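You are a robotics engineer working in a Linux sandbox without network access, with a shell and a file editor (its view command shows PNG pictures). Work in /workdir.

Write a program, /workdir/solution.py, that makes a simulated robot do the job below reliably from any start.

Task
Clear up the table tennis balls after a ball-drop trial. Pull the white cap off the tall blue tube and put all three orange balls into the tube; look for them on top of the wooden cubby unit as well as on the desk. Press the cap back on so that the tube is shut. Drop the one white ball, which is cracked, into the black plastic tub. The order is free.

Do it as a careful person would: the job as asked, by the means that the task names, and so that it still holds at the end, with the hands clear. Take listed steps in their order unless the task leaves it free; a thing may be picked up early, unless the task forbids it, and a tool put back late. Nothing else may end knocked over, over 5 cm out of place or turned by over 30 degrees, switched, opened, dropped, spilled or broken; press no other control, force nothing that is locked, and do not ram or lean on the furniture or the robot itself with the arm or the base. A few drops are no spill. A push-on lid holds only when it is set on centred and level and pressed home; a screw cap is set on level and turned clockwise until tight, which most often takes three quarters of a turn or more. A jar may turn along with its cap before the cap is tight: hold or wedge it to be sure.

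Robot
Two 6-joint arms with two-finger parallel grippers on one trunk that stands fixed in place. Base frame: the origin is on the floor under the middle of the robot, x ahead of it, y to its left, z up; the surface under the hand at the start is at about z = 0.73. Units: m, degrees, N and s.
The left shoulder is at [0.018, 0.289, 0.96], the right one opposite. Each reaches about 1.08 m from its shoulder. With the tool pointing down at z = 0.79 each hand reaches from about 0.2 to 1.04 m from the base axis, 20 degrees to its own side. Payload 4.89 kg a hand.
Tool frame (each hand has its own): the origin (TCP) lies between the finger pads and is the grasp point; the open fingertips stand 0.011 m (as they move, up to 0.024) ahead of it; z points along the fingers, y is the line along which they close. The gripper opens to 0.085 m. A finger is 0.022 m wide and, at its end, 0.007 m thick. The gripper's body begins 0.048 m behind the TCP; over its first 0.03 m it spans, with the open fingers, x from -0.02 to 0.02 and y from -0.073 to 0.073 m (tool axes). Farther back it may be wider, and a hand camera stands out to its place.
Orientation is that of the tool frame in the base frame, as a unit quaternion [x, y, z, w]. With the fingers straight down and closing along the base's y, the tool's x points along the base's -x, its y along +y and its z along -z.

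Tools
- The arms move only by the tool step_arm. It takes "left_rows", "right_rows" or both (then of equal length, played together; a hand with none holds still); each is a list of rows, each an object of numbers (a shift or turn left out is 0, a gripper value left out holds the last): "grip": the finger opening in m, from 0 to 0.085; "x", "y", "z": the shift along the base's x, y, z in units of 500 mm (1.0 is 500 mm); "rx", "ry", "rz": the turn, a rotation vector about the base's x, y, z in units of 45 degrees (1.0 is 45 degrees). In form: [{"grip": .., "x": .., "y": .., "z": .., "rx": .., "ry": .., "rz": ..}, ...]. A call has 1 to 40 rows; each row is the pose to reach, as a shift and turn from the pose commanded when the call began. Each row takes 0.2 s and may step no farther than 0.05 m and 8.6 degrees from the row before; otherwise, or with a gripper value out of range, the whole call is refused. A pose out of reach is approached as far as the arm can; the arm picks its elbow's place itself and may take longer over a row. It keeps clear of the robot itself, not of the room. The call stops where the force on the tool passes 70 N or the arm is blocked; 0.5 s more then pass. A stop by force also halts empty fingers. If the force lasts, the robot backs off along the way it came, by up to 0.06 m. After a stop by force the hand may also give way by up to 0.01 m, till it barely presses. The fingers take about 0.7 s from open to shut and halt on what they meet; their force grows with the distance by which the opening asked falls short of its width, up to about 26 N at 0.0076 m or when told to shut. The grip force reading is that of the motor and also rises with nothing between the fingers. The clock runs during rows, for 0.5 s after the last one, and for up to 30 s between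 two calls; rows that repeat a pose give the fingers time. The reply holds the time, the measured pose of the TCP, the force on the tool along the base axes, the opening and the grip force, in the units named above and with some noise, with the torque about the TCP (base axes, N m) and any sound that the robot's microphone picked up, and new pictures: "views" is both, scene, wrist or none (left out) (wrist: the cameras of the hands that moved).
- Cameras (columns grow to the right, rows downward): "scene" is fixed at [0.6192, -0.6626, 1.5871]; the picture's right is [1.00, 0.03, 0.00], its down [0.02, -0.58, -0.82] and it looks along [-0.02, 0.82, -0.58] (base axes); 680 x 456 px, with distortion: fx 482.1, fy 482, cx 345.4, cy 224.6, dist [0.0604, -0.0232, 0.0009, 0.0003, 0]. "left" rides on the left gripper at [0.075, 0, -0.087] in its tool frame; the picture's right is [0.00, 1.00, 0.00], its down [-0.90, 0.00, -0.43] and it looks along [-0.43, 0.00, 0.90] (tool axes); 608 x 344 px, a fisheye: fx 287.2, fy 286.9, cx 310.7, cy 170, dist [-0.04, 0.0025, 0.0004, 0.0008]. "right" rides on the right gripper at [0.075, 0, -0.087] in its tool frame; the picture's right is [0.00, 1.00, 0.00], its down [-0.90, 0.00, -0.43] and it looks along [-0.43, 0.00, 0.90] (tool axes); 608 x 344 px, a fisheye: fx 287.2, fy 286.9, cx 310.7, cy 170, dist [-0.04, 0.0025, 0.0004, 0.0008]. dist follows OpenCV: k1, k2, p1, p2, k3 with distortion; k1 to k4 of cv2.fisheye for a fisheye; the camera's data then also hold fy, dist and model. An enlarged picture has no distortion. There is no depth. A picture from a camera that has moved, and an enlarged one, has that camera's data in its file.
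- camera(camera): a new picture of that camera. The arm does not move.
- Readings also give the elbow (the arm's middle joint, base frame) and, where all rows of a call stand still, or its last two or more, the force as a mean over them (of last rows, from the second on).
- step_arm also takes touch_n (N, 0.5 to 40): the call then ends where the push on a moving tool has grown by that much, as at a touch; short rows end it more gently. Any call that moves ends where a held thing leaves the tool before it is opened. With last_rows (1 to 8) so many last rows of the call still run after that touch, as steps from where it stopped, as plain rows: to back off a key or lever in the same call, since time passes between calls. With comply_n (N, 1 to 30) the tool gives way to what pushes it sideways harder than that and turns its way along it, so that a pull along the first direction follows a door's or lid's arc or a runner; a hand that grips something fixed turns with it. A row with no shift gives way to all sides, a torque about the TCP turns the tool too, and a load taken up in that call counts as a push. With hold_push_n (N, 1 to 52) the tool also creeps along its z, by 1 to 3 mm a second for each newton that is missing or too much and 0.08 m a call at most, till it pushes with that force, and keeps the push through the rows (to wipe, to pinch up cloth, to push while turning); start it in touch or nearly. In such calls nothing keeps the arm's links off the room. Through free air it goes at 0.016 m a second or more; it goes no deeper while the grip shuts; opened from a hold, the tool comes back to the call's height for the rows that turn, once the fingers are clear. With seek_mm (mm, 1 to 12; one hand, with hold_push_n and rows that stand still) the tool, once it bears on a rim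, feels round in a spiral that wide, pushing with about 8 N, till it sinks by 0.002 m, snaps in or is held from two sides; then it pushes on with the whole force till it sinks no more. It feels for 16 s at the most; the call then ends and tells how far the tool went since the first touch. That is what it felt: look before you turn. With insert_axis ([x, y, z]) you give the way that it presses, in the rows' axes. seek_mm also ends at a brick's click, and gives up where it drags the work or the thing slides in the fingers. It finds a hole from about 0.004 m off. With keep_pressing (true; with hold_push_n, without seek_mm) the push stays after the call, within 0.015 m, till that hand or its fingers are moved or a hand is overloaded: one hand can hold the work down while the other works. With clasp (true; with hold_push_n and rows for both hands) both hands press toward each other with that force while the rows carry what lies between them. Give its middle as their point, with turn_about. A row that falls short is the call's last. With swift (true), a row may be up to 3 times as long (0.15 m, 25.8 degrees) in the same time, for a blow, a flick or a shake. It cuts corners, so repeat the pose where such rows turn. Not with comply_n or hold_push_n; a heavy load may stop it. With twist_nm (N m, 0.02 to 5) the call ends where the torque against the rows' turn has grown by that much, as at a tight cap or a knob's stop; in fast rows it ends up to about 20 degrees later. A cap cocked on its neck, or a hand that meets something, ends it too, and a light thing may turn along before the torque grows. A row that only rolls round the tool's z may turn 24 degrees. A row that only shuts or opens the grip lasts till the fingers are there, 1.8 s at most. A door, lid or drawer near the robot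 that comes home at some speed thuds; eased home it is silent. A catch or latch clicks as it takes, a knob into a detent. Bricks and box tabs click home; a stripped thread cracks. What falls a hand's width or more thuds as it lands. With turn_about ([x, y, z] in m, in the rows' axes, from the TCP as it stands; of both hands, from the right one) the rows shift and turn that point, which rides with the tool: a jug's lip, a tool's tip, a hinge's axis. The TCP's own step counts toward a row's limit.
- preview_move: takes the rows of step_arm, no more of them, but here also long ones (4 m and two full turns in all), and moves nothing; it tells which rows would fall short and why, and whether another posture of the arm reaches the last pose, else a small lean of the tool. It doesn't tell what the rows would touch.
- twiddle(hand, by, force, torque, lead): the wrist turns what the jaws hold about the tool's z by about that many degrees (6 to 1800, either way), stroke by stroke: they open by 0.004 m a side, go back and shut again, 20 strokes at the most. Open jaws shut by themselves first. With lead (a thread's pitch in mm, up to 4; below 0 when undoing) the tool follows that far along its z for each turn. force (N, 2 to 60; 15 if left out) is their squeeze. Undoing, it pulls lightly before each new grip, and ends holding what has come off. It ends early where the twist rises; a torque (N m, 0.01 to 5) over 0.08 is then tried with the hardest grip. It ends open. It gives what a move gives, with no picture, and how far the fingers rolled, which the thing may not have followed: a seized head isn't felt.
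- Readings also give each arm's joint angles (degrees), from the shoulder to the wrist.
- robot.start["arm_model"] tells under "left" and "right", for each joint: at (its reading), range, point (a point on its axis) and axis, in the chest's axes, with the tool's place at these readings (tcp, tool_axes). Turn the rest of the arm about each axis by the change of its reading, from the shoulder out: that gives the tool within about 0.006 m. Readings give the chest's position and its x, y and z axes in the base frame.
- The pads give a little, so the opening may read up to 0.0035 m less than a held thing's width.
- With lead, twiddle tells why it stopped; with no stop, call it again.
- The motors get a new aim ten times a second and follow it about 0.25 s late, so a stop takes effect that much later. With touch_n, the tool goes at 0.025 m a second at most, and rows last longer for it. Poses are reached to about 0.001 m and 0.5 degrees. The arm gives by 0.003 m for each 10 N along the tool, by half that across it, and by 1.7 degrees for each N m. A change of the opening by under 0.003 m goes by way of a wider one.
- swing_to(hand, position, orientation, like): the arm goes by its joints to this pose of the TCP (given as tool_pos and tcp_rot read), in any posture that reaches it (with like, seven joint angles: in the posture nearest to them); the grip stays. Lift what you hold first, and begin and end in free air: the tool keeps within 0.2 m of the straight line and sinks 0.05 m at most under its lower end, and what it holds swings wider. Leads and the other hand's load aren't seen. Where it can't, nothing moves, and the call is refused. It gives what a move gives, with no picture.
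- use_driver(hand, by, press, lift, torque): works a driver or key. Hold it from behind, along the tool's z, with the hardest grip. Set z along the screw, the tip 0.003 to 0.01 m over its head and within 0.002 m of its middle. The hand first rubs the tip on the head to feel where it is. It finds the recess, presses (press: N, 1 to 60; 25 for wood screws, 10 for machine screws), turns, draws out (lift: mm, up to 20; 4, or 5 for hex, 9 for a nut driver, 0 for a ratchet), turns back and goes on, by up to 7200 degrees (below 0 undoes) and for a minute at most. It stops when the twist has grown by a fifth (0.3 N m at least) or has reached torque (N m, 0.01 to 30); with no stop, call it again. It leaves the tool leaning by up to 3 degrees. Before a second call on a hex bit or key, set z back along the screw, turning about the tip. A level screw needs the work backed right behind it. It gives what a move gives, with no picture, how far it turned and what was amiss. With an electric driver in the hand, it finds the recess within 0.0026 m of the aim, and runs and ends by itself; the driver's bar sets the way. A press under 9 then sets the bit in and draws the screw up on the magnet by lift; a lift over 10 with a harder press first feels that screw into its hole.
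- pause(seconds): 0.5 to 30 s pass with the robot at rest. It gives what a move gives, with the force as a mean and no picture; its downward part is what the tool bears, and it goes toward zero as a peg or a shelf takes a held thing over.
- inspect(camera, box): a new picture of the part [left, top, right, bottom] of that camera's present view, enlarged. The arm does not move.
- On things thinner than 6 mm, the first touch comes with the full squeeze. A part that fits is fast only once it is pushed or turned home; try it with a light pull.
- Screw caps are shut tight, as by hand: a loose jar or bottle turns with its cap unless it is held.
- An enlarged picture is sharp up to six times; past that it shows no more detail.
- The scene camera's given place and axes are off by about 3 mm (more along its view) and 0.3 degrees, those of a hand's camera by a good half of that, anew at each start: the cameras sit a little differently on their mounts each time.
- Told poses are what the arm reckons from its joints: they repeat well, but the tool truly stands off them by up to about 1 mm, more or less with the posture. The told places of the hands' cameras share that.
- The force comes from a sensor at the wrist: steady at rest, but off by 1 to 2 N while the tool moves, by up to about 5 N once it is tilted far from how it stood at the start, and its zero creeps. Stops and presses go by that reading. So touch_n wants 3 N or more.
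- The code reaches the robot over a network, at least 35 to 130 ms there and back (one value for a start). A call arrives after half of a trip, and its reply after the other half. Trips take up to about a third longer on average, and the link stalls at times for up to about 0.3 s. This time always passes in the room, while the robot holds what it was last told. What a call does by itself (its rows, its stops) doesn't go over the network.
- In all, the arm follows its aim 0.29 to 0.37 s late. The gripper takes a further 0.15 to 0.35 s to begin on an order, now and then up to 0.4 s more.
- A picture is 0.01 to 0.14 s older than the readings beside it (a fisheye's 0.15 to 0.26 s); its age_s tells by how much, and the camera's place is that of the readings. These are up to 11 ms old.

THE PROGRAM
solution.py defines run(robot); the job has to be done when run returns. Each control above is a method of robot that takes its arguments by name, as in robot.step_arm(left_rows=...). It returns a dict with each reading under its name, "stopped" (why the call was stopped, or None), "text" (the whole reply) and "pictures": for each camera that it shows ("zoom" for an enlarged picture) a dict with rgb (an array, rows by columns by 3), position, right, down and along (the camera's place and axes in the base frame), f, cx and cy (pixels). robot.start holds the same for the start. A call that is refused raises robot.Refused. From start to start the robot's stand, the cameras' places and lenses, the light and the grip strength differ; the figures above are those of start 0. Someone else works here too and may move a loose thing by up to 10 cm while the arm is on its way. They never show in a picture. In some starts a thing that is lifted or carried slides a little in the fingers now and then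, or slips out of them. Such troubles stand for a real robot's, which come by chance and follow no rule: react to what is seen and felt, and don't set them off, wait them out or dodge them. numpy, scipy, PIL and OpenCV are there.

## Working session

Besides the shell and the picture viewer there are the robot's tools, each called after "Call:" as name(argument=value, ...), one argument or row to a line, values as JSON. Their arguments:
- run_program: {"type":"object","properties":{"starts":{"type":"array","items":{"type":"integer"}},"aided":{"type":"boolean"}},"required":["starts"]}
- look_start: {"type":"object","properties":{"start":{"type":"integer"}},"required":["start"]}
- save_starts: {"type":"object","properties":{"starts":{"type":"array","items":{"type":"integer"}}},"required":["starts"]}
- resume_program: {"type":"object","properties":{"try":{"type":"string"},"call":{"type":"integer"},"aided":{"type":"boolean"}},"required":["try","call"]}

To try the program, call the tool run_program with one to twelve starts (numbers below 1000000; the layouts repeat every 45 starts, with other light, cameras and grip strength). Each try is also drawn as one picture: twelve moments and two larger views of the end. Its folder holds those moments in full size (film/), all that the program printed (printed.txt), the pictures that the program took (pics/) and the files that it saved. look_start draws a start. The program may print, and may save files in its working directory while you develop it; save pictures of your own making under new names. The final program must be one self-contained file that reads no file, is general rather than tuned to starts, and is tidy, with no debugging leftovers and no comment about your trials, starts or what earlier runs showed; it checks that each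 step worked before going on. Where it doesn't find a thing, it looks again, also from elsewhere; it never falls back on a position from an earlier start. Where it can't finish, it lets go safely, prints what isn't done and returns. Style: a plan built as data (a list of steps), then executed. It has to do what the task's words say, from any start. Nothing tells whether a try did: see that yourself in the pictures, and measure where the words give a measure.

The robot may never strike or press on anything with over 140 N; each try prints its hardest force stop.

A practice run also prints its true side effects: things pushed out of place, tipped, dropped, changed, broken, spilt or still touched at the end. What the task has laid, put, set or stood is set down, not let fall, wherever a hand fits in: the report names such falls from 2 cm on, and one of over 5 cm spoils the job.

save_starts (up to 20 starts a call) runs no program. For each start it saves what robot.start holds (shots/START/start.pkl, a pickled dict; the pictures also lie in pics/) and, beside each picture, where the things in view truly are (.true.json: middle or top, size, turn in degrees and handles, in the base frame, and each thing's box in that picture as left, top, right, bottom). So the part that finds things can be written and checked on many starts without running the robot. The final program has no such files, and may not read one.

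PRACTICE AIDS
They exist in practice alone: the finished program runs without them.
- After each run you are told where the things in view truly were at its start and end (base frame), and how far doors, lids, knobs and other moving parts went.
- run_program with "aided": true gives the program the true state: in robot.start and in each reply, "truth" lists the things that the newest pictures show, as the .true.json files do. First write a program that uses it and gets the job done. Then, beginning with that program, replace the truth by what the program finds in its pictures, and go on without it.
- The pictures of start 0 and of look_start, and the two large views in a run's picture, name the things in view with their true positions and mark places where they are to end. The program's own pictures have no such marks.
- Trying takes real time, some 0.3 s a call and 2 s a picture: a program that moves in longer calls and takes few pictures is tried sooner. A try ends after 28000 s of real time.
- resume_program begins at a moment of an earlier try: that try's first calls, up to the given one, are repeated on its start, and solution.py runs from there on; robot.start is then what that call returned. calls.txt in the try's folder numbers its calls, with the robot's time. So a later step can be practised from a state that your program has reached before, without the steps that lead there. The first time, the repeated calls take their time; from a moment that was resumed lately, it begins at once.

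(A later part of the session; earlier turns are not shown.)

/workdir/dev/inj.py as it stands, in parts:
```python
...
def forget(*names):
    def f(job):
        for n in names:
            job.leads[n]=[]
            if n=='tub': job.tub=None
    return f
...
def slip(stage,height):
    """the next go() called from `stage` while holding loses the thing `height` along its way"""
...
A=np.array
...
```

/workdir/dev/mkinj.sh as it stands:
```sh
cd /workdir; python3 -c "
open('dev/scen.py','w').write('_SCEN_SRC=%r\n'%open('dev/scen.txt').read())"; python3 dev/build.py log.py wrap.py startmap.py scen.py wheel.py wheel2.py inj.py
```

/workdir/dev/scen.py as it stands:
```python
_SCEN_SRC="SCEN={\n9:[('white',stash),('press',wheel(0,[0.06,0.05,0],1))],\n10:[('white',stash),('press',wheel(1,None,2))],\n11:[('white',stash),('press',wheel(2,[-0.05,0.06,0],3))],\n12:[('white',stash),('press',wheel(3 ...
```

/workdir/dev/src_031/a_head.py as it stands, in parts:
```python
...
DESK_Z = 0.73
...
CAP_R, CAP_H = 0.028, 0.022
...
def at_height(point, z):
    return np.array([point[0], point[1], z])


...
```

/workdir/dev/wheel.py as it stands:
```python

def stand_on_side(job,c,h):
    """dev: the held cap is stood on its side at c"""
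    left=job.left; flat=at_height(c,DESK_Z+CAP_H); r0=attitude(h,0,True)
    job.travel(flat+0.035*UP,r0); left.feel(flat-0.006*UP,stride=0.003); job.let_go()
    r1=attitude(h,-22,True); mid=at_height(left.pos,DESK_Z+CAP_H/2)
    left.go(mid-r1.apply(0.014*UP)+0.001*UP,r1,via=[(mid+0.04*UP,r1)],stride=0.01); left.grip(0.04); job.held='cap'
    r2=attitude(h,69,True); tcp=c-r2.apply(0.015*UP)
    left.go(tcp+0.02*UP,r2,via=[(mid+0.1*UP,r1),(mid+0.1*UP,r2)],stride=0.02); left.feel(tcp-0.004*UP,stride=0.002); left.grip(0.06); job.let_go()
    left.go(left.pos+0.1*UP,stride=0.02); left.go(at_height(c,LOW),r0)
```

View /workdir/dev/v031.png

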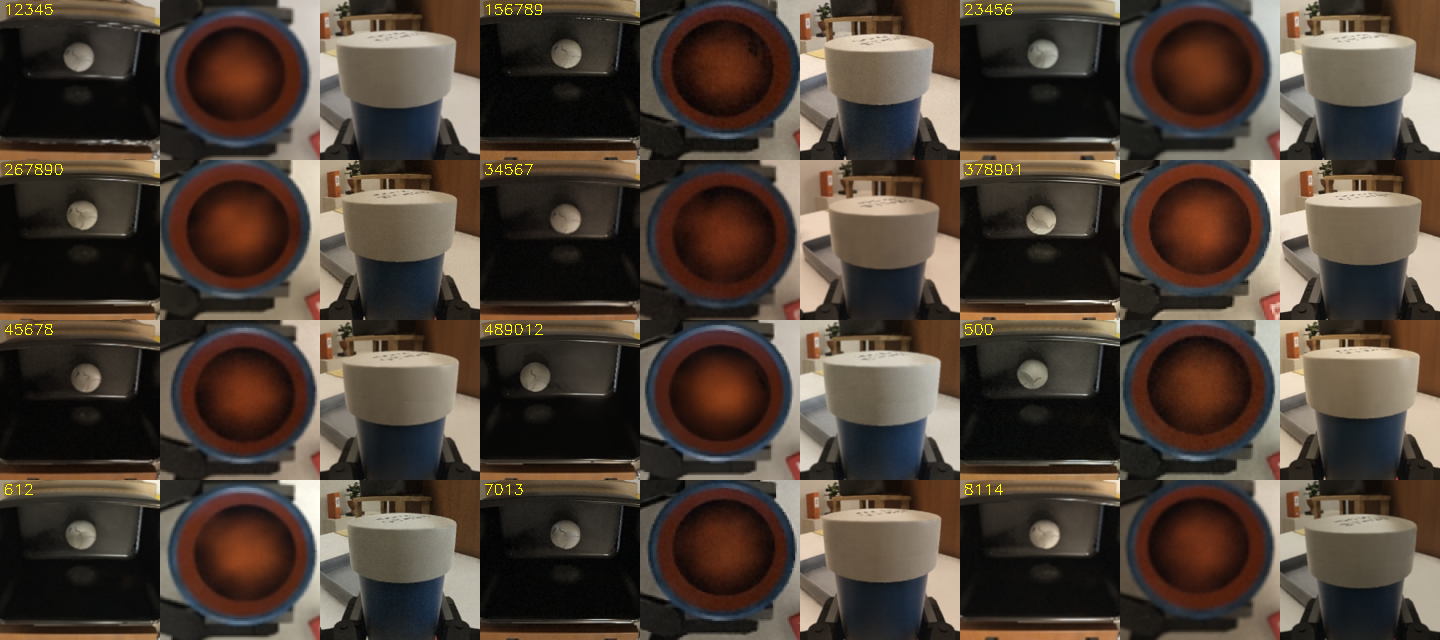

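Call:
run_program(
  starts=[77,930,2718,31415,57721,66260,141421,173205,602214,707106,866025,980665],
)

```text
start 77: the program ran to its end; ended at 255 s after 163 calls; force stops 0; side effects: none; picture: runs/032_start77/film.png
truly, at the start (base frame, m): ball tube middle [0.5, -0.12, 0.797], turned 180.0 degrees; table tennis ball middle [0.942, 0.13, 1.046], turned 44.0 degrees; table tennis ball middle [0.57, 0.085, 0.754], turned -15.0 degrees; table tennis ball middle [0.585, 0.02, 0.754], turned 179.0 degrees; cracked ball middle [0.646, 0.003, 0.751], turned -83.0 degrees; plastic tub middle [0.817, 0.212, 0.956], turned 180.0 degrees; ball tube cap middle [0.5, -0.12, 0.868], turned 180.0 degrees
truly, at the end (base frame, m): ball tube middle [0.5, -0.12, 0.797], turned -180.0 degrees; plastic tub middle [0.817, 0.212, 0.956], turned 180.0 degrees; ball tube cap middle [0.5, -0.12, 0.868], turned 180.0 degrees; usb stick middle [0.586, -0.125, 0.734], turned -110.0 degrees; gamepad plug middle [0.673, -0.361, 0.742], turned 13.0 degrees; ball tray middle [0.61, 0.07, 0.746], turned 180.0 degrees; wooden riser middle [0.817, 0.212, 0.809], turned 180.0 degrees
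truly, parts that move: space bar slides from 0 (shut) to 1 (open) mm: -0 at the start, -0 to -0 on the way, -0 at the end
The job is done.

start 930: the program ran to its end; ended at 248 s after 163 calls; force stops 0; side effects: none; picture: runs/032_start930/film.png
truly, at the start (base frame, m): ball tube middle [0.5, -0.12, 0.797], turned 180.0 degrees; table tennis ball middle [0.942, 0.13, 1.046], turned 44.0 degrees; table tennis ball middle [0.57, 0.085, 0.754], turned -15.0 degrees; table tennis ball middle [0.585, 0.02, 0.754], turned 179.0 degrees; cracked ball middle [0.646, 0.003, 0.751], turned -83.0 degrees; plastic tub middle [0.817, 0.212, 0.956], turned 180.0 degrees
truly, at the end (base frame, m): ball tube middle [0.5, -0.12, 0.797], turned -180.0 degrees; cracked ball middle [0.827, 0.212, 0.908], turned -30.0 degrees; plastic tub middle [0.817, 0.212, 0.956], turned 180.0 degrees; ball tube cap middle [0.5, -0.12, 0.868], turned -179.0 degrees; usb stick middle [0.586, -0.125, 0.734], turned -110.0 degrees; gamepad plug middle [0.673, -0.361, 0.742], turned 13.0 degrees; ball tray middle [0.61, 0.07, 0.746], turned 180.0 degrees; wooden riser middle [0.817, 0.212, 0.809], turned 180.0 degrees
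truly, parts that move: space bar slides from 0 (shut) to 1 (open) mm: -0 at the start, -0 to -0 on the way, -0 at the end
The job is done.

start 2718: the program ran to its end; ended at 257 s after 163 calls; force stops 0; side effects: none; picture: runs/032_start2718/film.png
truly, at the start (base frame, m): ball tube middle [0.55, -0.12, 0.797], turned 180.0 degrees; table tennis ball middle [0.992, 0.13, 1.046], turned 44.0 degrees; table tennis ball middle [0.62, 0.085, 0.754], turned -15.0 degrees; table tennis ball middle [0.635, 0.02, 0.754], turned 179.0 degrees; cracked ball middle [0.696, 0.003, 0.751], turned -83.0 degrees; plastic tub middle [0.867, 0.212, 0.956], turned 180.0 degrees; ball tube cap middle [0.55, -0.12, 0.868], turned 180.0 degrees
truly, at the end (base frame, m): ball tube middle [0.55, -0.12, 0.797], turned -180.0 degrees; plastic tub middle [0.867, 0.212, 0.956], turned 180.0 degrees; ball tube cap middle [0.55, -0.12, 0.868], turned -174.0 degrees; usb stick middle [0.636, -0.125, 0.734], turned -110.0 degrees; gamepad plug middle [0.723, -0.361, 0.742], turned 13.0 degrees; ball tray middle [0.66, 0.07, 0.746], turned 180.0 degrees
truly, parts that move: space bar slides from 0 (shut) to 1 (open) mm: -0 at the start, -0 to -0 on the way, -0 at the end
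The job is done.

start 31415: the program ran to its end; ended at 258 s after 166 calls; force stops 0; side effects: none; picture: runs/032_start31415/film.png
truly, at the start (base frame, m): ball tube middle [0.5, -0.12, 0.797], turned -180.0 degrees; table tennis ball middle [0.942, 0.13, 1.046], turned 44.0 degrees; table tennis ball middle [0.57, 0.085, 0.754], turned -15.0 degrees; table tennis ball middle [0.585, 0.02, 0.754], turned 179.0 degrees; cracked ball middle [0.646, 0.003, 0.751], turned -83.0 degrees; plastic tub middle [0.817, 0.212, 0.956], turned -180.0 degrees
truly, at the end (base frame, m): ball tube middle [0.501, -0.12, 0.797], turned -180.0 degrees; cracked ball middle [0.827, 0.221, 0.908], turned -30.0 degrees; plastic tub middle [0.817, 0.212, 0.956], turned 180.0 degrees; ball tube cap middle [0.501, -0.12, 0.868], turned -180.0 degrees; usb stick middle [0.586, -0.125, 0.734], turned -110.0 degrees; gamepad plug middle [0.673, -0.361, 0.742], turned 13.0 degrees; ball tray middle [0.61, 0.07, 0.746], turned -180.0 degrees; wooden riser middle [0.817, 0.212, 0.809], turned 180.0 degrees
truly, parts that move: space bar slides from 0 (shut) to 1 (open) mm: -0 at the start, -0 to -0 on the way, -0 at the end
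The job is done.

start 57721: the program ran to its end; ended at 253 s after 163 calls; force stops 0; side effects: none; picture: runs/032_start57721/film.png
truly, at the start (base frame, m): ball tube middle [0.5, -0.12, 0.797], turned -180.0 degrees; table tennis ball middle [0.942, 0.13, 1.046], turned 44.0 degrees; table tennis ball middle [0.57, 0.085, 0.754], turned -15.0 degrees; table tennis ball middle [0.585, 0.02, 0.754], turned 179.0 degrees; cracked ball middle [0.646, 0.003, 0.751], turned -83.0 degrees; plastic tub middle [0.817, 0.212, 0.956], turned -180.0 degrees; ball tube cap middle [0.5, -0.12, 0.868], turned -180.0 degrees
truly, at the end (base frame, m): ball tube middle [0.501, -0.12, 0.797], turned 180.0 degrees; cracked ball middle [0.827, 0.218, 0.908], turned -28.0 degrees; plastic tub middle [0.817, 0.212, 0.956], turned 180.0 degrees; ball tube cap middle [0.501, -0.12, 0.868], turned -179.0 degrees; usb stick middle [0.586, -0.125, 0.734], turned -110.0 degrees; gamepad plug middle [0.673, -0.361, 0.742], turned 13.0 degrees; ball tray middle [0.61, 0.07, 0.746], turned -180.0 degrees; wooden riser middle [0.817, 0.212, 0.809], turned -180.0 degrees
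truly, parts that move: glue gun trigger slides from 0 (shut) to 7 (open) mm: -0 at the start, -0 to -0 on the way, -0 at the end; space bar slides from 0 (shut) to 1 (open) mm: -0 at the start, -0 to -0 on the way, -0 at the end
The job is done.

start 66260: the program ran to its end; ended at 257 s after 163 calls; force stops 0; side effects: none; picture: runs/032_start66260/film.png
truly, at the start (base frame, m): ball tube middle [0.5, -0.12, 0.797], turned -180.0 degrees; table tennis ball middle [0.942, 0.13, 1.046], turned 44.0 degrees; table tennis ball middle [0.57, 0.085, 0.754], turned -15.0 degrees; table tennis ball middle [0.585, 0.02, 0.754], turned 179.0 degrees; cracked ball middle [0.646, 0.003, 0.751], turned -83.0 degrees; plastic tub middle [0.817, 0.212, 0.956], turned -180.0 degrees; ball tube cap middle [0.5, -0.12, 0.868], turned -180.0 degrees
truly, at the end (base frame, m): ball tube middle [0.5, -0.12, 0.797], turned -180.0 degrees; plastic tub middle [0.817, 0.212, 0.956], turned 180.0 degrees; ball tube cap middle [0.5, -0.12, 0.868], turned -179.0 degrees; usb stick middle [0.586, -0.125, 0.734], turned -110.0 degrees; gamepad plug middle [0.673, -0.361, 0.742], turned 13.0 degrees; ball tray middle [0.611, 0.07, 0.746], turned -180.0 degrees; wooden riser middle [0.817, 0.212, 0.809], turned 180.0 degrees
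truly, parts that move: glue gun trigger slides from 0 (shut) to 7 (open) mm: -0 at the start, -0 to -0 on the way, -0 at the end; glue gun power button slides from 0 (shut) to 2 (open) mm: -0 at the start, -0 to -0 on the way, -0 at the end; space bar slides from 0 (shut) to 1 (open) mm: -0 at the start, -0 to -0 on the way, -0 at the end
The job is done.

start 141421: the program ran to its end; ended at 250 s after 163 calls; force stops 0; side effects: none; picture: runs/032_start141421/film.png
truly, at the start (base frame, m): ball tube middle [0.5, -0.12, 0.797], turned -180.0 degrees; table tennis ball middle [0.942, 0.13, 1.046], turned 44.0 degrees; table tennis ball middle [0.57, 0.085, 0.754], turned -15.0 degrees; table tennis ball middle [0.585, 0.02, 0.754], turned 179.0 degrees; cracked ball middle [0.646, 0.003, 0.751], turned -83.0 degrees; plastic tub middle [0.817, 0.212, 0.956], turned -180.0 degrees; ball tube cap middle [0.5, -0.12, 0.868], turned -180.0 degrees
truly, at the end (base frame, m): ball tube middle [0.501, -0.12, 0.797], turned -180.0 degrees; cracked ball middle [0.825, 0.211, 0.908], turned -32.0 degrees; plastic tub middle [0.817, 0.212, 0.956], turned 180.0 degrees; ball tube cap middle [0.501, -0.12, 0.868], turned -177.0 degrees; usb stick middle [0.586, -0.125, 0.734], turned -110.0 degrees; gamepad plug middle [0.673, -0.361, 0.742], turned 13.0 degrees; ball tray middle [0.61, 0.07, 0.746], turned -180.0 degrees; wooden riser middle [0.817, 0.212, 0.809], turned 180.0 degrees
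truly, parts that move: space bar slides from 0 (shut) to 1 (open) mm: -0 at the start, -0 to -0 on the way, -0 at the end
The job is done.

start 173205: the program ran to its end; ended at 248 s after 166 calls; force stops 0; side effects: none; picture: runs/032_start173205/film.png
truly, at the start (base frame, m): ball tube middle [0.55, -0.12, 0.797], turned 180.0 degrees; table tennis ball middle [0.992, 0.13, 1.046], turned 44.0 degrees; table tennis ball middle [0.62, 0.085, 0.754], turned -15.0 degrees; table tennis ball middle [0.635, 0.02, 0.754], turned 179.0 degrees; cracked ball middle [0.696, 0.003, 0.751], turned -83.0 degrees; plastic tub middle [0.867, 0.212, 0.956], turned 180.0 degrees; ball tube cap middle [0.55, -0.12, 0.868], turned 180.0 degrees
truly, at the end (base frame, m): ball tube middle [0.55, -0.12, 0.797], turned -180.0 degrees; cracked ball middle [0.873, 0.216, 0.909], turned -37.0 degrees; plastic tub middle [0.867, 0.212, 0.956], turned 180.0 degrees; ball tube cap middle [0.55, -0.12, 0.868], turned -180.0 degrees; usb stick middle [0.636, -0.125, 0.734], turned -110.0 degrees; gamepad plug middle [0.723, -0.361, 0.742], turned 13.0 degrees; ball tray middle [0.66, 0.069, 0.746], turned 180.0 degrees
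The job is done.

start 602214: the program ran to its end; ended at 256 s after 166 calls; force stops 0; side effects: none; picture: runs/032_start602214/film.png
truly, at the start (base frame, m): ball tube middle [0.5, -0.07, 0.797], turned -180.0 degrees; table tennis ball middle [0.942, 0.18, 1.046], turned 44.0 degrees; table tennis ball middle [0.57, 0.135, 0.754], turned -15.0 degrees; table tennis ball middle [0.585, 0.07, 0.754], turned 179.0 degrees; cracked ball middle [0.646, 0.053, 0.751], turned -83.0 degrees; plastic tub middle [0.817, 0.262, 0.956], turned -180.0 degrees; ball tube cap middle [0.5, -0.07, 0.868], turned -180.0 degrees
truly, at the end (base frame, m): ball tube middle [0.5, -0.069, 0.797], turned 180.0 degrees; cracked ball middle [0.825, 0.264, 0.908], turned -34.0 degrees; plastic tub middle [0.817, 0.262, 0.956], turned 180.0 degrees; ball tube cap middle [0.5, -0.069, 0.868], turned -180.0 degrees; usb stick middle [0.586, -0.075, 0.734], turned -110.0 degrees; gamepad plug middle [0.673, -0.311, 0.742], turned 13.0 degrees; ball tray middle [0.61, 0.12, 0.746], turned 180.0 degrees; wooden riser middle [0.817, 0.262, 0.809], turned 180.0 degrees
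truly, parts that move: glue gun trigger slides from 0 (shut) to 7 (open) mm: -0 at the start, -0 to -0 on the way, -0 at the end; space bar slides from 0 (shut) to 1 (open) mm: -0 at the start, -0 to -0 on the way, -0 at the end
The job is done.

start 707106: the program ran to its end; ended at 250 s after 163 calls; force stops 0; side effects: none; picture: runs/032_start707106/film.png
truly, at the start (base frame, m): ball tube middle [0.55, -0.12, 0.797], turned 180.0 degrees; table tennis ball middle [0.992, 0.13, 1.046], turned 44.0 degrees; table tennis ball middle [0.62, 0.085, 0.754], turned -15.0 degrees; table tennis ball middle [0.635, 0.02, 0.754], turned 179.0 degrees; cracked ball middle [0.696, 0.003, 0.751], turned -83.0 degrees; plastic tub middle [0.867, 0.212, 0.956], turned 180.0 degrees; ball tube cap middle [0.55, -0.12, 0.868], turned 180.0 degrees
truly, at the end (base frame, m): ball tube middle [0.55, -0.12, 0.797], turned -180.0 degrees; cracked ball middle [0.877, 0.219, 0.908], turned -30.0 degrees; plastic tub middle [0.867, 0.212, 0.956], turned 180.0 degrees; ball tube cap middle [0.55, -0.12, 0.868], turned -180.0 degrees; usb stick middle [0.636, -0.125, 0.734], turned -110.0 degrees; gamepad plug middle [0.723, -0.361, 0.742], turned 13.0 degrees; ball tray middle [0.66, 0.069, 0.746], turned -180.0 degrees
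truly, parts that move: space bar slides from 0 (shut) to 1 (open) mm: -0 at the start, -0 to -0 on the way, -0 at the end
The job is done.

start 866025: the program ran to its end; ended at 250 s after 166 calls; force stops 0; side effects: none; picture: runs/032_start866025/film.png
truly, at the start (base frame, m): ball tube middle [0.55, -0.12, 0.797], turned 180.0 degrees; table tennis ball middle [0.992, 0.13, 1.046], turned 44.0 degrees; table tennis ball middle [0.62, 0.085, 0.754], turned -15.0 degrees; table tennis ball middle [0.635, 0.02, 0.754], turned 179.0 degrees; cracked ball middle [0.696, 0.003, 0.751], turned -83.0 degrees; plastic tub middle [0.867, 0.212, 0.956], turned 180.0 degrees
truly, at the end (base frame, m): ball tube middle [0.55, -0.12, 0.797], turned -180.0 degrees; cracked ball middle [0.878, 0.211, 0.908], turned -30.0 degrees; plastic tub middle [0.867, 0.212, 0.956], turned 180.0 degrees; ball tube cap middle [0.55, -0.12, 0.868], turned -177.0 degrees; usb stick middle [0.636, -0.125, 0.734], turned -110.0 degrees; gamepad plug middle [0.723, -0.361, 0.742], turned 13.0 degrees; ball tray middle [0.66, 0.07, 0.746], turned 180.0 degrees
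truly, parts that move: space bar slides from 0 (shut) to 1 (open) mm: -0 at the start, -0 to -0 on the way, -0 at the end
The job is done.

start 980665: the program ran to its end; ended at 255 s after 163 calls; force stops 0; side effects: none; picture: runs/032_start980665/film.png
truly, at the start (base frame, m): ball tube middle [0.5, -0.12, 0.797], turned 180.0 degrees; table tennis ball middle [0.942, 0.13, 1.046], turned 44.0 degrees; table tennis ball middle [0.57, 0.085, 0.754], turned -15.0 degrees; table tennis ball middle [0.585, 0.02, 0.754], turned 179.0 degrees; cracked ball middle [0.646, 0.003, 0.751], turned -83.0 degrees; plastic tub middle [0.817, 0.212, 0.956], turned 180.0 degrees
truly, at the end (base frame, m): ball tube middle [0.5, -0.12, 0.797], turned -180.0 degrees; cracked ball middle [0.825, 0.21, 0.909], turned -34.0 degrees; plastic tub middle [0.817, 0.212, 0.956], turned 180.0 degrees; ball tube cap middle [0.5, -0.12, 0.868], turned -180.0 degrees; usb stick middle [0.586, -0.125, 0.734], turned -110.0 degrees; gamepad plug middle [0.673, -0.361, 0.742], turned 13.0 degrees; ball tray middle [0.61, 0.07, 0.746], turned 180.0 degrees; wooden riser middle [0.817, 0.212, 0.809], turned 180.0 degrees
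truly, parts that move: space bar slides from 0 (shut) to 1 (open) mm: -0 at the start, -0 to -0 on the way, -0 at the end
The job is done.
```

```bash
cd /workdir; python3 dev/verify.py 'runs/032_*' dev/v032.png; for s in 31415 173205 602214 866025; do diff <(cut -d' ' -f4 runs/032_start77/calls.txt) <(cut -d' ' -f4 runs/032_start$s/calls.txt) | head -1; done
```

```text
151a152,154
151a152,154
151a152,154
151a152,154
```

View /workdir/dev/v032.png

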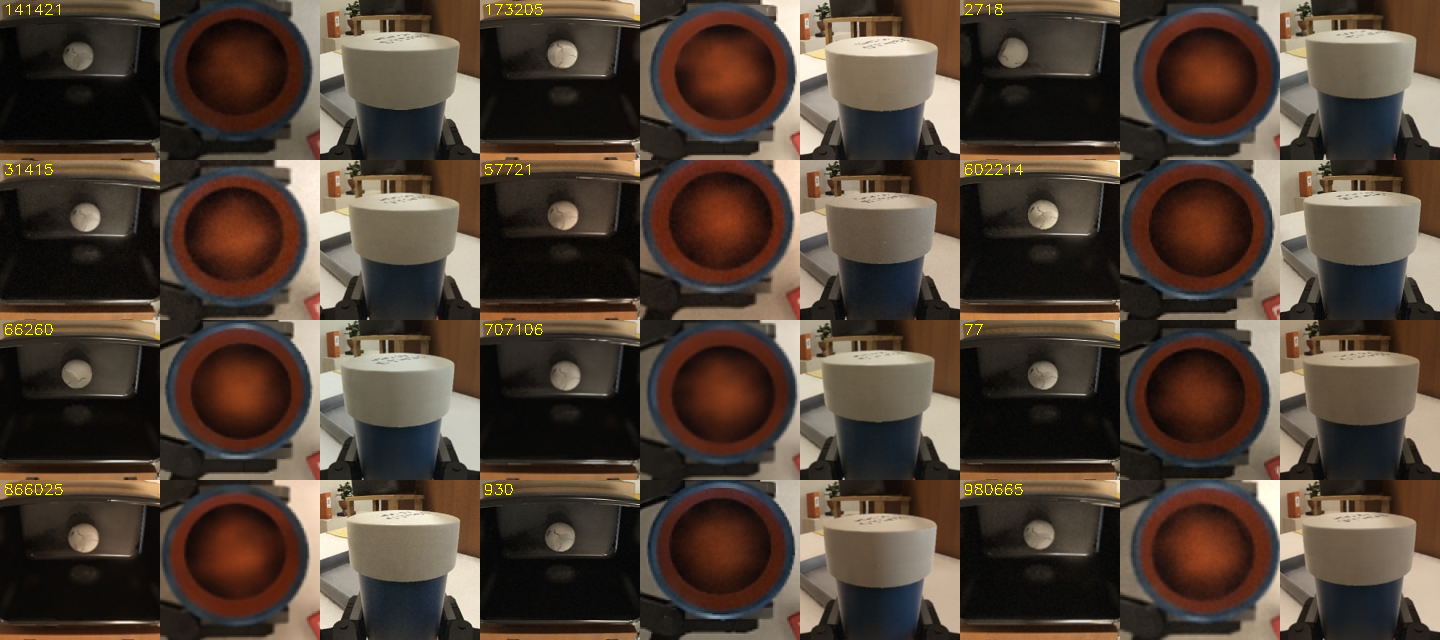

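```bash
cd /workdir; cat > dev/scen.txt <<'EOF'
def setlead(p):
    def f(job): job.leads['cap']=[at_height(job.tray0+A(p),DESK_Z+CAP_H)]
    return f
SCEN={
15:[('white',forget('tub','white ball')),('hold the tube',forget('tube')),('second',forget('orange ball')),('press',forget('cap'))],
16:[('white',forget('tub','white ball')),('hold the tube',forget('tube')),('third',forget('orange ball')),('press',forget('cap'))],
17:[('white',forget('tub','white ball')),('hold the tube',forget('tube')),('first',forget('orange ball')),('press',forget('cap'))],
18:[('white',stash),('press',setlead([0.03,0.15,0]))],
19:[('white',stash),('press',setlead([0.04,0.05,0]))],
20:[('white',stash),('press',setlead([0.0,0.3,0]))],
21:[('stand the cap',slip('bare_place',0.01))],
22:[('stand the cap',slip('bare_place',0.12))],
23:[('stand the cap',slip('set_down',0.05))],
24:[('press',slip('centre_cap',0.1))],
25:[('stand the cap',slip('set_down',0.08))],
26:[('press',slip('centre_cap',0.03))],
}
EOF
sh dev/mkinj.sh
```

```text
1719 lines
```

Call:
run_program(
  starts=[15,16,17,18,19,20,21,22,23,24,25,26],
)

```text
start 15: the program ran to its end; ended at 452 s after 332 calls; force stops 0; side effects: none; picture: runs/033_start15/film.png
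truly, at the start (base frame, m): ball tube middle [0.55, -0.12, 0.797], turned -180.0 degrees; table tennis ball middle [0.992, 0.13, 1.046], turned 44.0 degrees; table tennis ball middle [0.62, 0.085, 0.754], turned -15.0 degrees; table tennis ball middle [0.635, 0.02, 0.754], turned 179.0 degrees; cracked ball middle [0.696, 0.003, 0.751], turned -83.0 degrees; plastic tub middle [0.867, 0.212, 0.956], turned -180.0 degrees
truly, at the end (base frame, m): ball tube middle [0.55, -0.12, 0.797], turned -180.0 degrees; plastic tub middle [0.867, 0.212, 0.956], turned -180.0 degrees; ball tube cap middle [0.55, -0.12, 0.868], turned -180.0 degrees; usb stick middle [0.636, -0.125, 0.734], turned -110.0 degrees; gamepad plug middle [0.723, -0.361, 0.742], turned 13.0 degrees; ball tray middle [0.66, 0.07, 0.746], turned 180.0 degrees
truly, parts that move: glue gun trigger slides from 0 (shut) to 7 (open) mm: -0 at the start, -0 to -0 on the way, -0 at the end; glue gun power button slides from 0 (shut) to 2 (open) mm: -0 at the start, -0 to -0 on the way, -0 at the end; space bar slides from 0 (shut) to 1 (open) mm: -0 at the start, -0 to -0 on the way, -0 at the end
Trying to drop the white ball into the tub: no tub is to be seen
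Trying to drop the white ball into the tub: no tub is to be seen
Trying to drop the white ball into the tub: no tub is to be seen
Trying to drop the white ball into the tub: no tub is to be seen
Trying to drop the white ball into the tub: no tub is to be seen
The job is done.

start 16: the program ran to its end; ended at 342 s after 247 calls; force stops 0; side effects: none; picture: runs/033_start16/film.png
truly, at the start (base frame, m): ball tube middle [0.5, -0.07, 0.797], turned 180.0 degrees; table tennis ball middle [0.942, 0.18, 1.046], turned 44.0 degrees; table tennis ball middle [0.57, 0.135, 0.754], turned -15.0 degrees; table tennis ball middle [0.585, 0.07, 0.754], turned 179.0 degrees; cracked ball middle [0.646, 0.053, 0.751], turned -83.0 degrees; plastic tub middle [0.817, 0.262, 0.956], turned 180.0 degrees
truly, at the end (base frame, m): ball tube middle [0.5, -0.07, 0.797], turned 180.0 degrees; cracked ball middle [0.826, 0.255, 0.909], turned -24.0 degrees; plastic tub middle [0.817, 0.262, 0.956], turned 180.0 degrees; ball tube cap middle [0.5, -0.07, 0.868], turned 180.0 degrees; usb stick middle [0.586, -0.075, 0.734], turned -110.0 degrees; gamepad plug middle [0.673, -0.311, 0.742], turned 13.0 degrees; ball tray middle [0.61, 0.119, 0.746], turned 180.0 degrees; wooden riser middle [0.817, 0.262, 0.809], turned 180.0 degrees
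truly, parts that move: glue gun trigger slides from 0 (shut) to 7 (open) mm: -0 at the start, -0 to -0 on the way, -0 at the end; space bar slides from 0 (shut) to 1 (open) mm: -0 at the start, -0 to -0 on the way, -0 at the end
The job is done.

start 17: the program ran to its end; ended at 343 s after 246 calls; force stops 0; side effects: none; picture: runs/033_start17/film.png
truly, at the start (base frame, m): ball tube middle [0.5, -0.12, 0.797], turned 180.0 degrees; table tennis ball middle [0.942, 0.13, 1.046], turned 44.0 degrees; table tennis ball middle [0.57, 0.085, 0.754], turned -15.0 degrees; table tennis ball middle [0.585, 0.02, 0.754], turned 179.0 degrees; cracked ball middle [0.646, 0.003, 0.751], turned -83.0 degrees; plastic tub middle [0.817, 0.212, 0.956], turned 180.0 degrees; ball tube cap middle [0.5, -0.12, 0.868], turned 180.0 degrees
truly, at the end (base frame, m): ball tube middle [0.5, -0.12, 0.797], turned -180.0 degrees; plastic tub middle [0.817, 0.212, 0.956], turned 180.0 degrees; ball tube cap middle [0.5, -0.12, 0.868], turned -179.0 degrees; usb stick middle [0.586, -0.125, 0.734], turned -110.0 degrees; gamepad plug middle [0.673, -0.361, 0.742], turned 13.0 degrees; ball tray middle [0.61, 0.07, 0.746], turned 180.0 degrees; wooden riser middle [0.817, 0.212, 0.809], turned 180.0 degrees
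truly, parts that move: space bar slides from 0 (shut) to 1 (open) mm: -0 at the start, -0 to -0 on the way, -0 at the end
The job is done.

start 18: the program ran to its end; ended at 320 s after 204 calls; force stops 0; side effects: none; picture: runs/033_start18/film.png
truly, at the start (base frame, m): ball tube middle [0.55, -0.12, 0.797], turned -180.0 degrees; table tennis ball middle [0.992, 0.13, 1.046], turned 44.0 degrees; table tennis ball middle [0.62, 0.085, 0.754], turned -15.0 degrees; table tennis ball middle [0.635, 0.02, 0.754], turned 179.0 degrees; cracked ball middle [0.696, 0.003, 0.751], turned -83.0 degrees; plastic tub middle [0.867, 0.212, 0.956], turned -180.0 degrees
truly, at the end (base frame, m): ball tube middle [0.55, -0.12, 0.797], turned -180.0 degrees; cracked ball middle [0.879, 0.216, 0.908], turned -39.0 degrees; plastic tub middle [0.867, 0.212, 0.956], turned 180.0 degrees; ball tube cap middle [0.55, -0.12, 0.868], turned -179.0 degrees; usb stick middle [0.636, -0.125, 0.734], turned -110.0 degrees; gamepad plug middle [0.723, -0.361, 0.742], turned 13.0 degrees; ball tray middle [0.66, 0.07, 0.746], turned -180.0 degrees
truly, parts that move: space bar slides from 0 (shut) to 1 (open) mm: -0 at the start, -0 to -0 on the way, -0 at the end
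Trying to press the cap back on: there is no room for the hand
The job is done.

start 19: the program ran to its end; ended at 316 s after 195 calls; force stops 0; side effects: none; picture: runs/033_start19/film.png
truly, at the start (base frame, m): ball tube middle [0.5, -0.07, 0.797], turned 180.0 degrees; table tennis ball middle [0.942, 0.18, 1.046], turned 44.0 degrees; table tennis ball middle [0.57, 0.135, 0.754], turned -15.0 degrees; table tennis ball middle [0.585, 0.07, 0.754], turned 179.0 degrees; cracked ball middle [0.646, 0.053, 0.751], turned -83.0 degrees; plastic tub middle [0.817, 0.262, 0.956], turned 180.0 degrees; ball tube cap middle [0.5, -0.07, 0.868], turned 180.0 degrees
truly, at the end (base frame, m): ball tube middle [0.5, -0.07, 0.797], turned 180.0 degrees; plastic tub middle [0.817, 0.262, 0.956], turned 180.0 degrees; ball tube cap middle [0.5, -0.07, 0.868], turned -180.0 degrees; usb stick middle [0.586, -0.075, 0.734], turned -110.0 degrees; gamepad plug middle [0.673, -0.311, 0.742], turned 13.0 degrees; ball tray middle [0.61, 0.12, 0.746], turned 180.0 degrees; wooden riser middle [0.817, 0.262, 0.809], turned 180.0 degrees
truly, parts that move: glue gun trigger slides from 0 (shut) to 7 (open) mm: -0 at the start, -0 to -0 on the way, -0 at the end; space bar slides from 0 (shut) to 1 (open) mm: -0 at the start, -0 to -0 on the way, -0 at the end
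Trying to press the cap back on: no cap could be taken where one was expected
The job is done.

start 20: the program ran to its end; ended at 312 s after 200 calls; force stops 0; side effects: none; picture: runs/033_start20/film.png
truly, at the start (base frame, m): ball tube middle [0.5, -0.12, 0.797], turned 180.0 degrees; table tennis ball middle [0.942, 0.13, 1.046], turned 44.0 degrees; table tennis ball middle [0.57, 0.085, 0.754], turned -15.0 degrees; table tennis ball middle [0.585, 0.02, 0.754], turned 179.0 degrees; cracked ball middle [0.646, 0.003, 0.751], turned -83.0 degrees; plastic tub middle [0.817, 0.212, 0.956], turned 180.0 degrees; ball tube cap middle [0.5, -0.12, 0.868], turned 180.0 degrees
truly, at the end (base frame, m): ball tube middle [0.5, -0.12, 0.797], turned -180.0 degrees; plastic tub middle [0.817, 0.212, 0.956], turned 180.0 degrees; ball tube cap middle [0.5, -0.12, 0.868], turned -179.0 degrees; usb stick middle [0.586, -0.125, 0.734], turned -110.0 degrees; gamepad plug middle [0.673, -0.361, 0.742], turned 13.0 degrees; ball tray middle [0.61, 0.07, 0.746], turned 180.0 degrees; wooden riser middle [0.817, 0.212, 0.809], turned 180.0 degrees
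truly, parts that move: glue gun power button slides from 0 (shut) to 2 (open) mm: -0 at the start, -0 to -0 on the way, -0 at the end; space bar slides from 0 (shut) to 1 (open) mm: -0 at the start, -0 to -0 on the way, -0 at the end
Trying to press the cap back on: no cap could be taken where one was expected
The job is done.

start 21: the program ran to its end; ended at 264 s after 184 calls; force stops 0; side effects: none; picture: runs/033_start21/film.png
truly, at the start (base frame, m): ball tube middle [0.55, -0.12, 0.797], turned 180.0 degrees; table tennis ball middle [0.992, 0.13, 1.046], turned 44.0 degrees; table tennis ball middle [0.62, 0.085, 0.754], turned -15.0 degrees; table tennis ball middle [0.635, 0.02, 0.754], turned 179.0 degrees; cracked ball middle [0.696, 0.003, 0.751], turned -83.0 degrees; plastic tub middle [0.867, 0.212, 0.956], turned 180.0 degrees; ball tube cap middle [0.55, -0.12, 0.868], turned 180.0 degrees
truly, at the end (base frame, m): ball tube middle [0.551, -0.12, 0.797], turned 180.0 degrees; cracked ball middle [0.877, 0.205, 0.909], turned -21.0 degrees; plastic tub middle [0.867, 0.212, 0.956], turned 180.0 degrees; ball tube cap middle [0.551, -0.12, 0.868], turned -179.0 degrees; usb stick middle [0.636, -0.125, 0.734], turned -110.0 degrees; gamepad plug middle [0.723, -0.361, 0.742], turned 13.0 degrees; ball tray middle [0.66, 0.07, 0.746], turned 180.0 degrees
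truly, parts that move: space bar slides from 0 (shut) to 1 (open) mm: -0 at the start, -0 to -0 on the way, -0 at the end
Trying to stand the cap on the desk: the cap slipped out of the fingers
The job is done.

start 22: the program ran to its end; ended at 271 s after 184 calls; force stops 0; side effects: none; picture: runs/033_start22/film.png
truly, at the start (base frame, m): ball tube middle [0.5, -0.07, 0.797], turned -180.0 degrees; table tennis ball middle [0.942, 0.18, 1.046], turned 44.0 degrees; table tennis ball middle [0.57, 0.135, 0.754], turned -15.0 degrees; table tennis ball middle [0.585, 0.07, 0.754], turned 179.0 degrees; cracked ball middle [0.646, 0.053, 0.751], turned -83.0 degrees; plastic tub middle [0.817, 0.262, 0.956], turned -180.0 degrees; ball tube cap middle [0.5, -0.07, 0.868], turned -180.0 degrees
truly, at the end (base frame, m): ball tube middle [0.5, -0.07, 0.797], turned 180.0 degrees; cracked ball middle [0.819, 0.263, 0.909], turned -33.0 degrees; plastic tub middle [0.817, 0.262, 0.956], turned 180.0 degrees; ball tube cap middle [0.5, -0.07, 0.868], turned 173.0 degrees; usb stick middle [0.586, -0.075, 0.734], turned -110.0 degrees; gamepad plug middle [0.673, -0.311, 0.742], turned 13.0 degrees; ball tray middle [0.61, 0.12, 0.746], turned 180.0 degrees; wooden riser middle [0.817, 0.262, 0.809], turned 180.0 degrees
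truly, parts that move: space bar slides from 0 (shut) to 1 (open) mm: -0 at the start, -0 to -0 on the way, -0 at the end
Trying to stand the cap on the desk: the cap slipped out of the fingers
The job is done.

start 23: the program ran to its end; ended at 236 s after 165 calls; force stops 0; side effects: none; picture: runs/033_start23/film.png
truly, at the start (base frame, m): ball tube middle [0.5, -0.12, 0.797], turned 180.0 degrees; table tennis ball middle [0.942, 0.13, 1.046], turned 44.0 degrees; table tennis ball middle [0.57, 0.085, 0.754], turned -15.0 degrees; table tennis ball middle [0.585, 0.02, 0.754], turned 179.0 degrees; cracked ball middle [0.646, 0.003, 0.751], turned -83.0 degrees; plastic tub middle [0.817, 0.212, 0.956], turned 180.0 degrees; ball tube cap middle [0.5, -0.12, 0.868], turned 180.0 degrees
truly, at the end (base frame, m): ball tube middle [0.5, -0.12, 0.797], turned -180.0 degrees; cracked ball middle [0.824, 0.195, 0.909], turned -20.0 degrees; plastic tub middle [0.817, 0.212, 0.956], turned 180.0 degrees; ball tube cap middle [0.5, -0.12, 0.868], turned -158.0 degrees; usb stick middle [0.586, -0.125, 0.734], turned -110.0 degrees; gamepad plug middle [0.673, -0.361, 0.742], turned 13.0 degrees; ball tray middle [0.61, 0.07, 0.746], turned -180.0 degrees; wooden riser middle [0.817, 0.212, 0.809], turned 180.0 degrees
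truly, parts that move: space bar slides from 0 (shut) to 1 (open) mm: -0 at the start, -0 to -0 on the way, -0 at the end
Trying to stand the cap on the desk: the cap slipped out of the fingers
The job is done.

start 24: the program ran to its end; ended at 288 s after 184 calls; force stops 0; side effects: none; picture: runs/033_start24/film.png
truly, at the start (base frame, m): ball tube middle [0.5, -0.07, 0.797], turned 180.0 degrees; table tennis ball middle [0.942, 0.18, 1.046], turned 44.0 degrees; table tennis ball middle [0.57, 0.135, 0.754], turned -15.0 degrees; table tennis ball middle [0.585, 0.07, 0.754], turned 179.0 degrees; cracked ball middle [0.646, 0.053, 0.751], turned -83.0 degrees; plastic tub middle [0.817, 0.262, 0.956], turned 180.0 degrees; ball tube cap middle [0.5, -0.07, 0.868], turned 180.0 degrees
truly, at the end (base frame, m): ball tube middle [0.5, -0.07, 0.797], turned 180.0 degrees; plastic tub middle [0.817, 0.262, 0.956], turned 180.0 degrees; ball tube cap middle [0.5, -0.07, 0.868], turned -179.0 degrees; usb stick middle [0.586, -0.075, 0.734], turned -110.0 degrees; gamepad plug middle [0.673, -0.311, 0.742], turned 13.0 degrees; ball tray middle [0.61, 0.12, 0.746], turned 180.0 degrees; wooden riser middle [0.817, 0.262, 0.809], turned 180.0 degrees
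truly, parts that move: glue gun power button slides from 0 (shut) to 2 (open) mm: -0 at the start, -0 to -0 on the way, -0 at the end; space bar slides from 0 (shut) to 1 (open) mm: -0 at the start, -0 to -0 on the way, -0 at the end
Trying to press the cap back on: the cap slipped out of the fingers
The job is done.

start 25: the program ran to its end; ended at 240 s after 165 calls; force stops 0; side effects: none; picture: runs/033_start25/film.png
truly, at the start (base frame, m): ball tube middle [0.5, -0.12, 0.797], turned 180.0 degrees; table tennis ball middle [0.942, 0.13, 1.046], turned 44.0 degrees; table tennis ball middle [0.57, 0.085, 0.754], turned -15.0 degrees; table tennis ball middle [0.585, 0.02, 0.754], turned 179.0 degrees; cracked ball middle [0.646, 0.003, 0.751], turned -83.0 degrees; plastic tub middle [0.817, 0.212, 0.956], turned 180.0 degrees; ball tube cap middle [0.5, -0.12, 0.868], turned 180.0 degrees
truly, at the end (base frame, m): ball tube middle [0.5, -0.12, 0.797], turned -180.0 degrees; plastic tub middle [0.817, 0.212, 0.956], turned 180.0 degrees; ball tube cap middle [0.5, -0.12, 0.868], turned -167.0 degrees; usb stick middle [0.586, -0.125, 0.734], turned -110.0 degrees; gamepad plug middle [0.673, -0.361, 0.742], turned 13.0 degrees; ball tray middle [0.611, 0.07, 0.746], turned -180.0 degrees; wooden riser middle [0.817, 0.212, 0.809], turned 180.0 degrees
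truly, parts that move: glue gun power button slides from 0 (shut) to 2 (open) mm: -0 at the start, -0 to -0 on the way, -0 at the end; space bar slides from 0 (shut) to 1 (open) mm: -0 at the start, -0 to -0 on the way, -0 at the end
Trying to stand the cap on the desk: the cap slipped out of the fingers
The job is done.

start 26: the program ran to its end; ended at 281 s after 184 calls; force stops 0; side effects: none; picture: runs/033_start26/film.png
truly, at the start (base frame, m): ball tube middle [0.5, -0.07, 0.797], turned 180.0 degrees; table tennis ball middle [0.942, 0.18, 1.046], turned 44.0 degrees; table tennis ball middle [0.57, 0.135, 0.754], turned -15.0 degrees; table tennis ball middle [0.585, 0.07, 0.754], turned 179.0 degrees; cracked ball middle [0.646, 0.053, 0.751], turned -83.0 degrees; plastic tub middle [0.817, 0.262, 0.956], turned 180.0 degrees; ball tube cap middle [0.5, -0.07, 0.868], turned 180.0 degrees
truly, at the end (base frame, m): ball tube middle [0.5, -0.07, 0.797], turned 180.0 degrees; cracked ball middle [0.826, 0.269, 0.908], turned -34.0 degrees; plastic tub middle [0.817, 0.262, 0.956], turned 180.0 degrees; ball tube cap middle [0.5, -0.07, 0.868], turned 180.0 degrees; usb stick middle [0.586, -0.075, 0.734], turned -110.0 degrees; gamepad plug middle [0.673, -0.311, 0.742], turned 13.0 degrees; ball tray middle [0.61, 0.12, 0.746], turned 180.0 degrees; wooden riser middle [0.817, 0.262, 0.809], turned 180.0 degrees
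truly, parts that move: space bar slides from 0 (shut) to 1 (open) mm: -0 at the start, -0 to -0 on the way, -0 at the end
Trying to press the cap back on: the cap slipped out of the fingers
The job is done.
```

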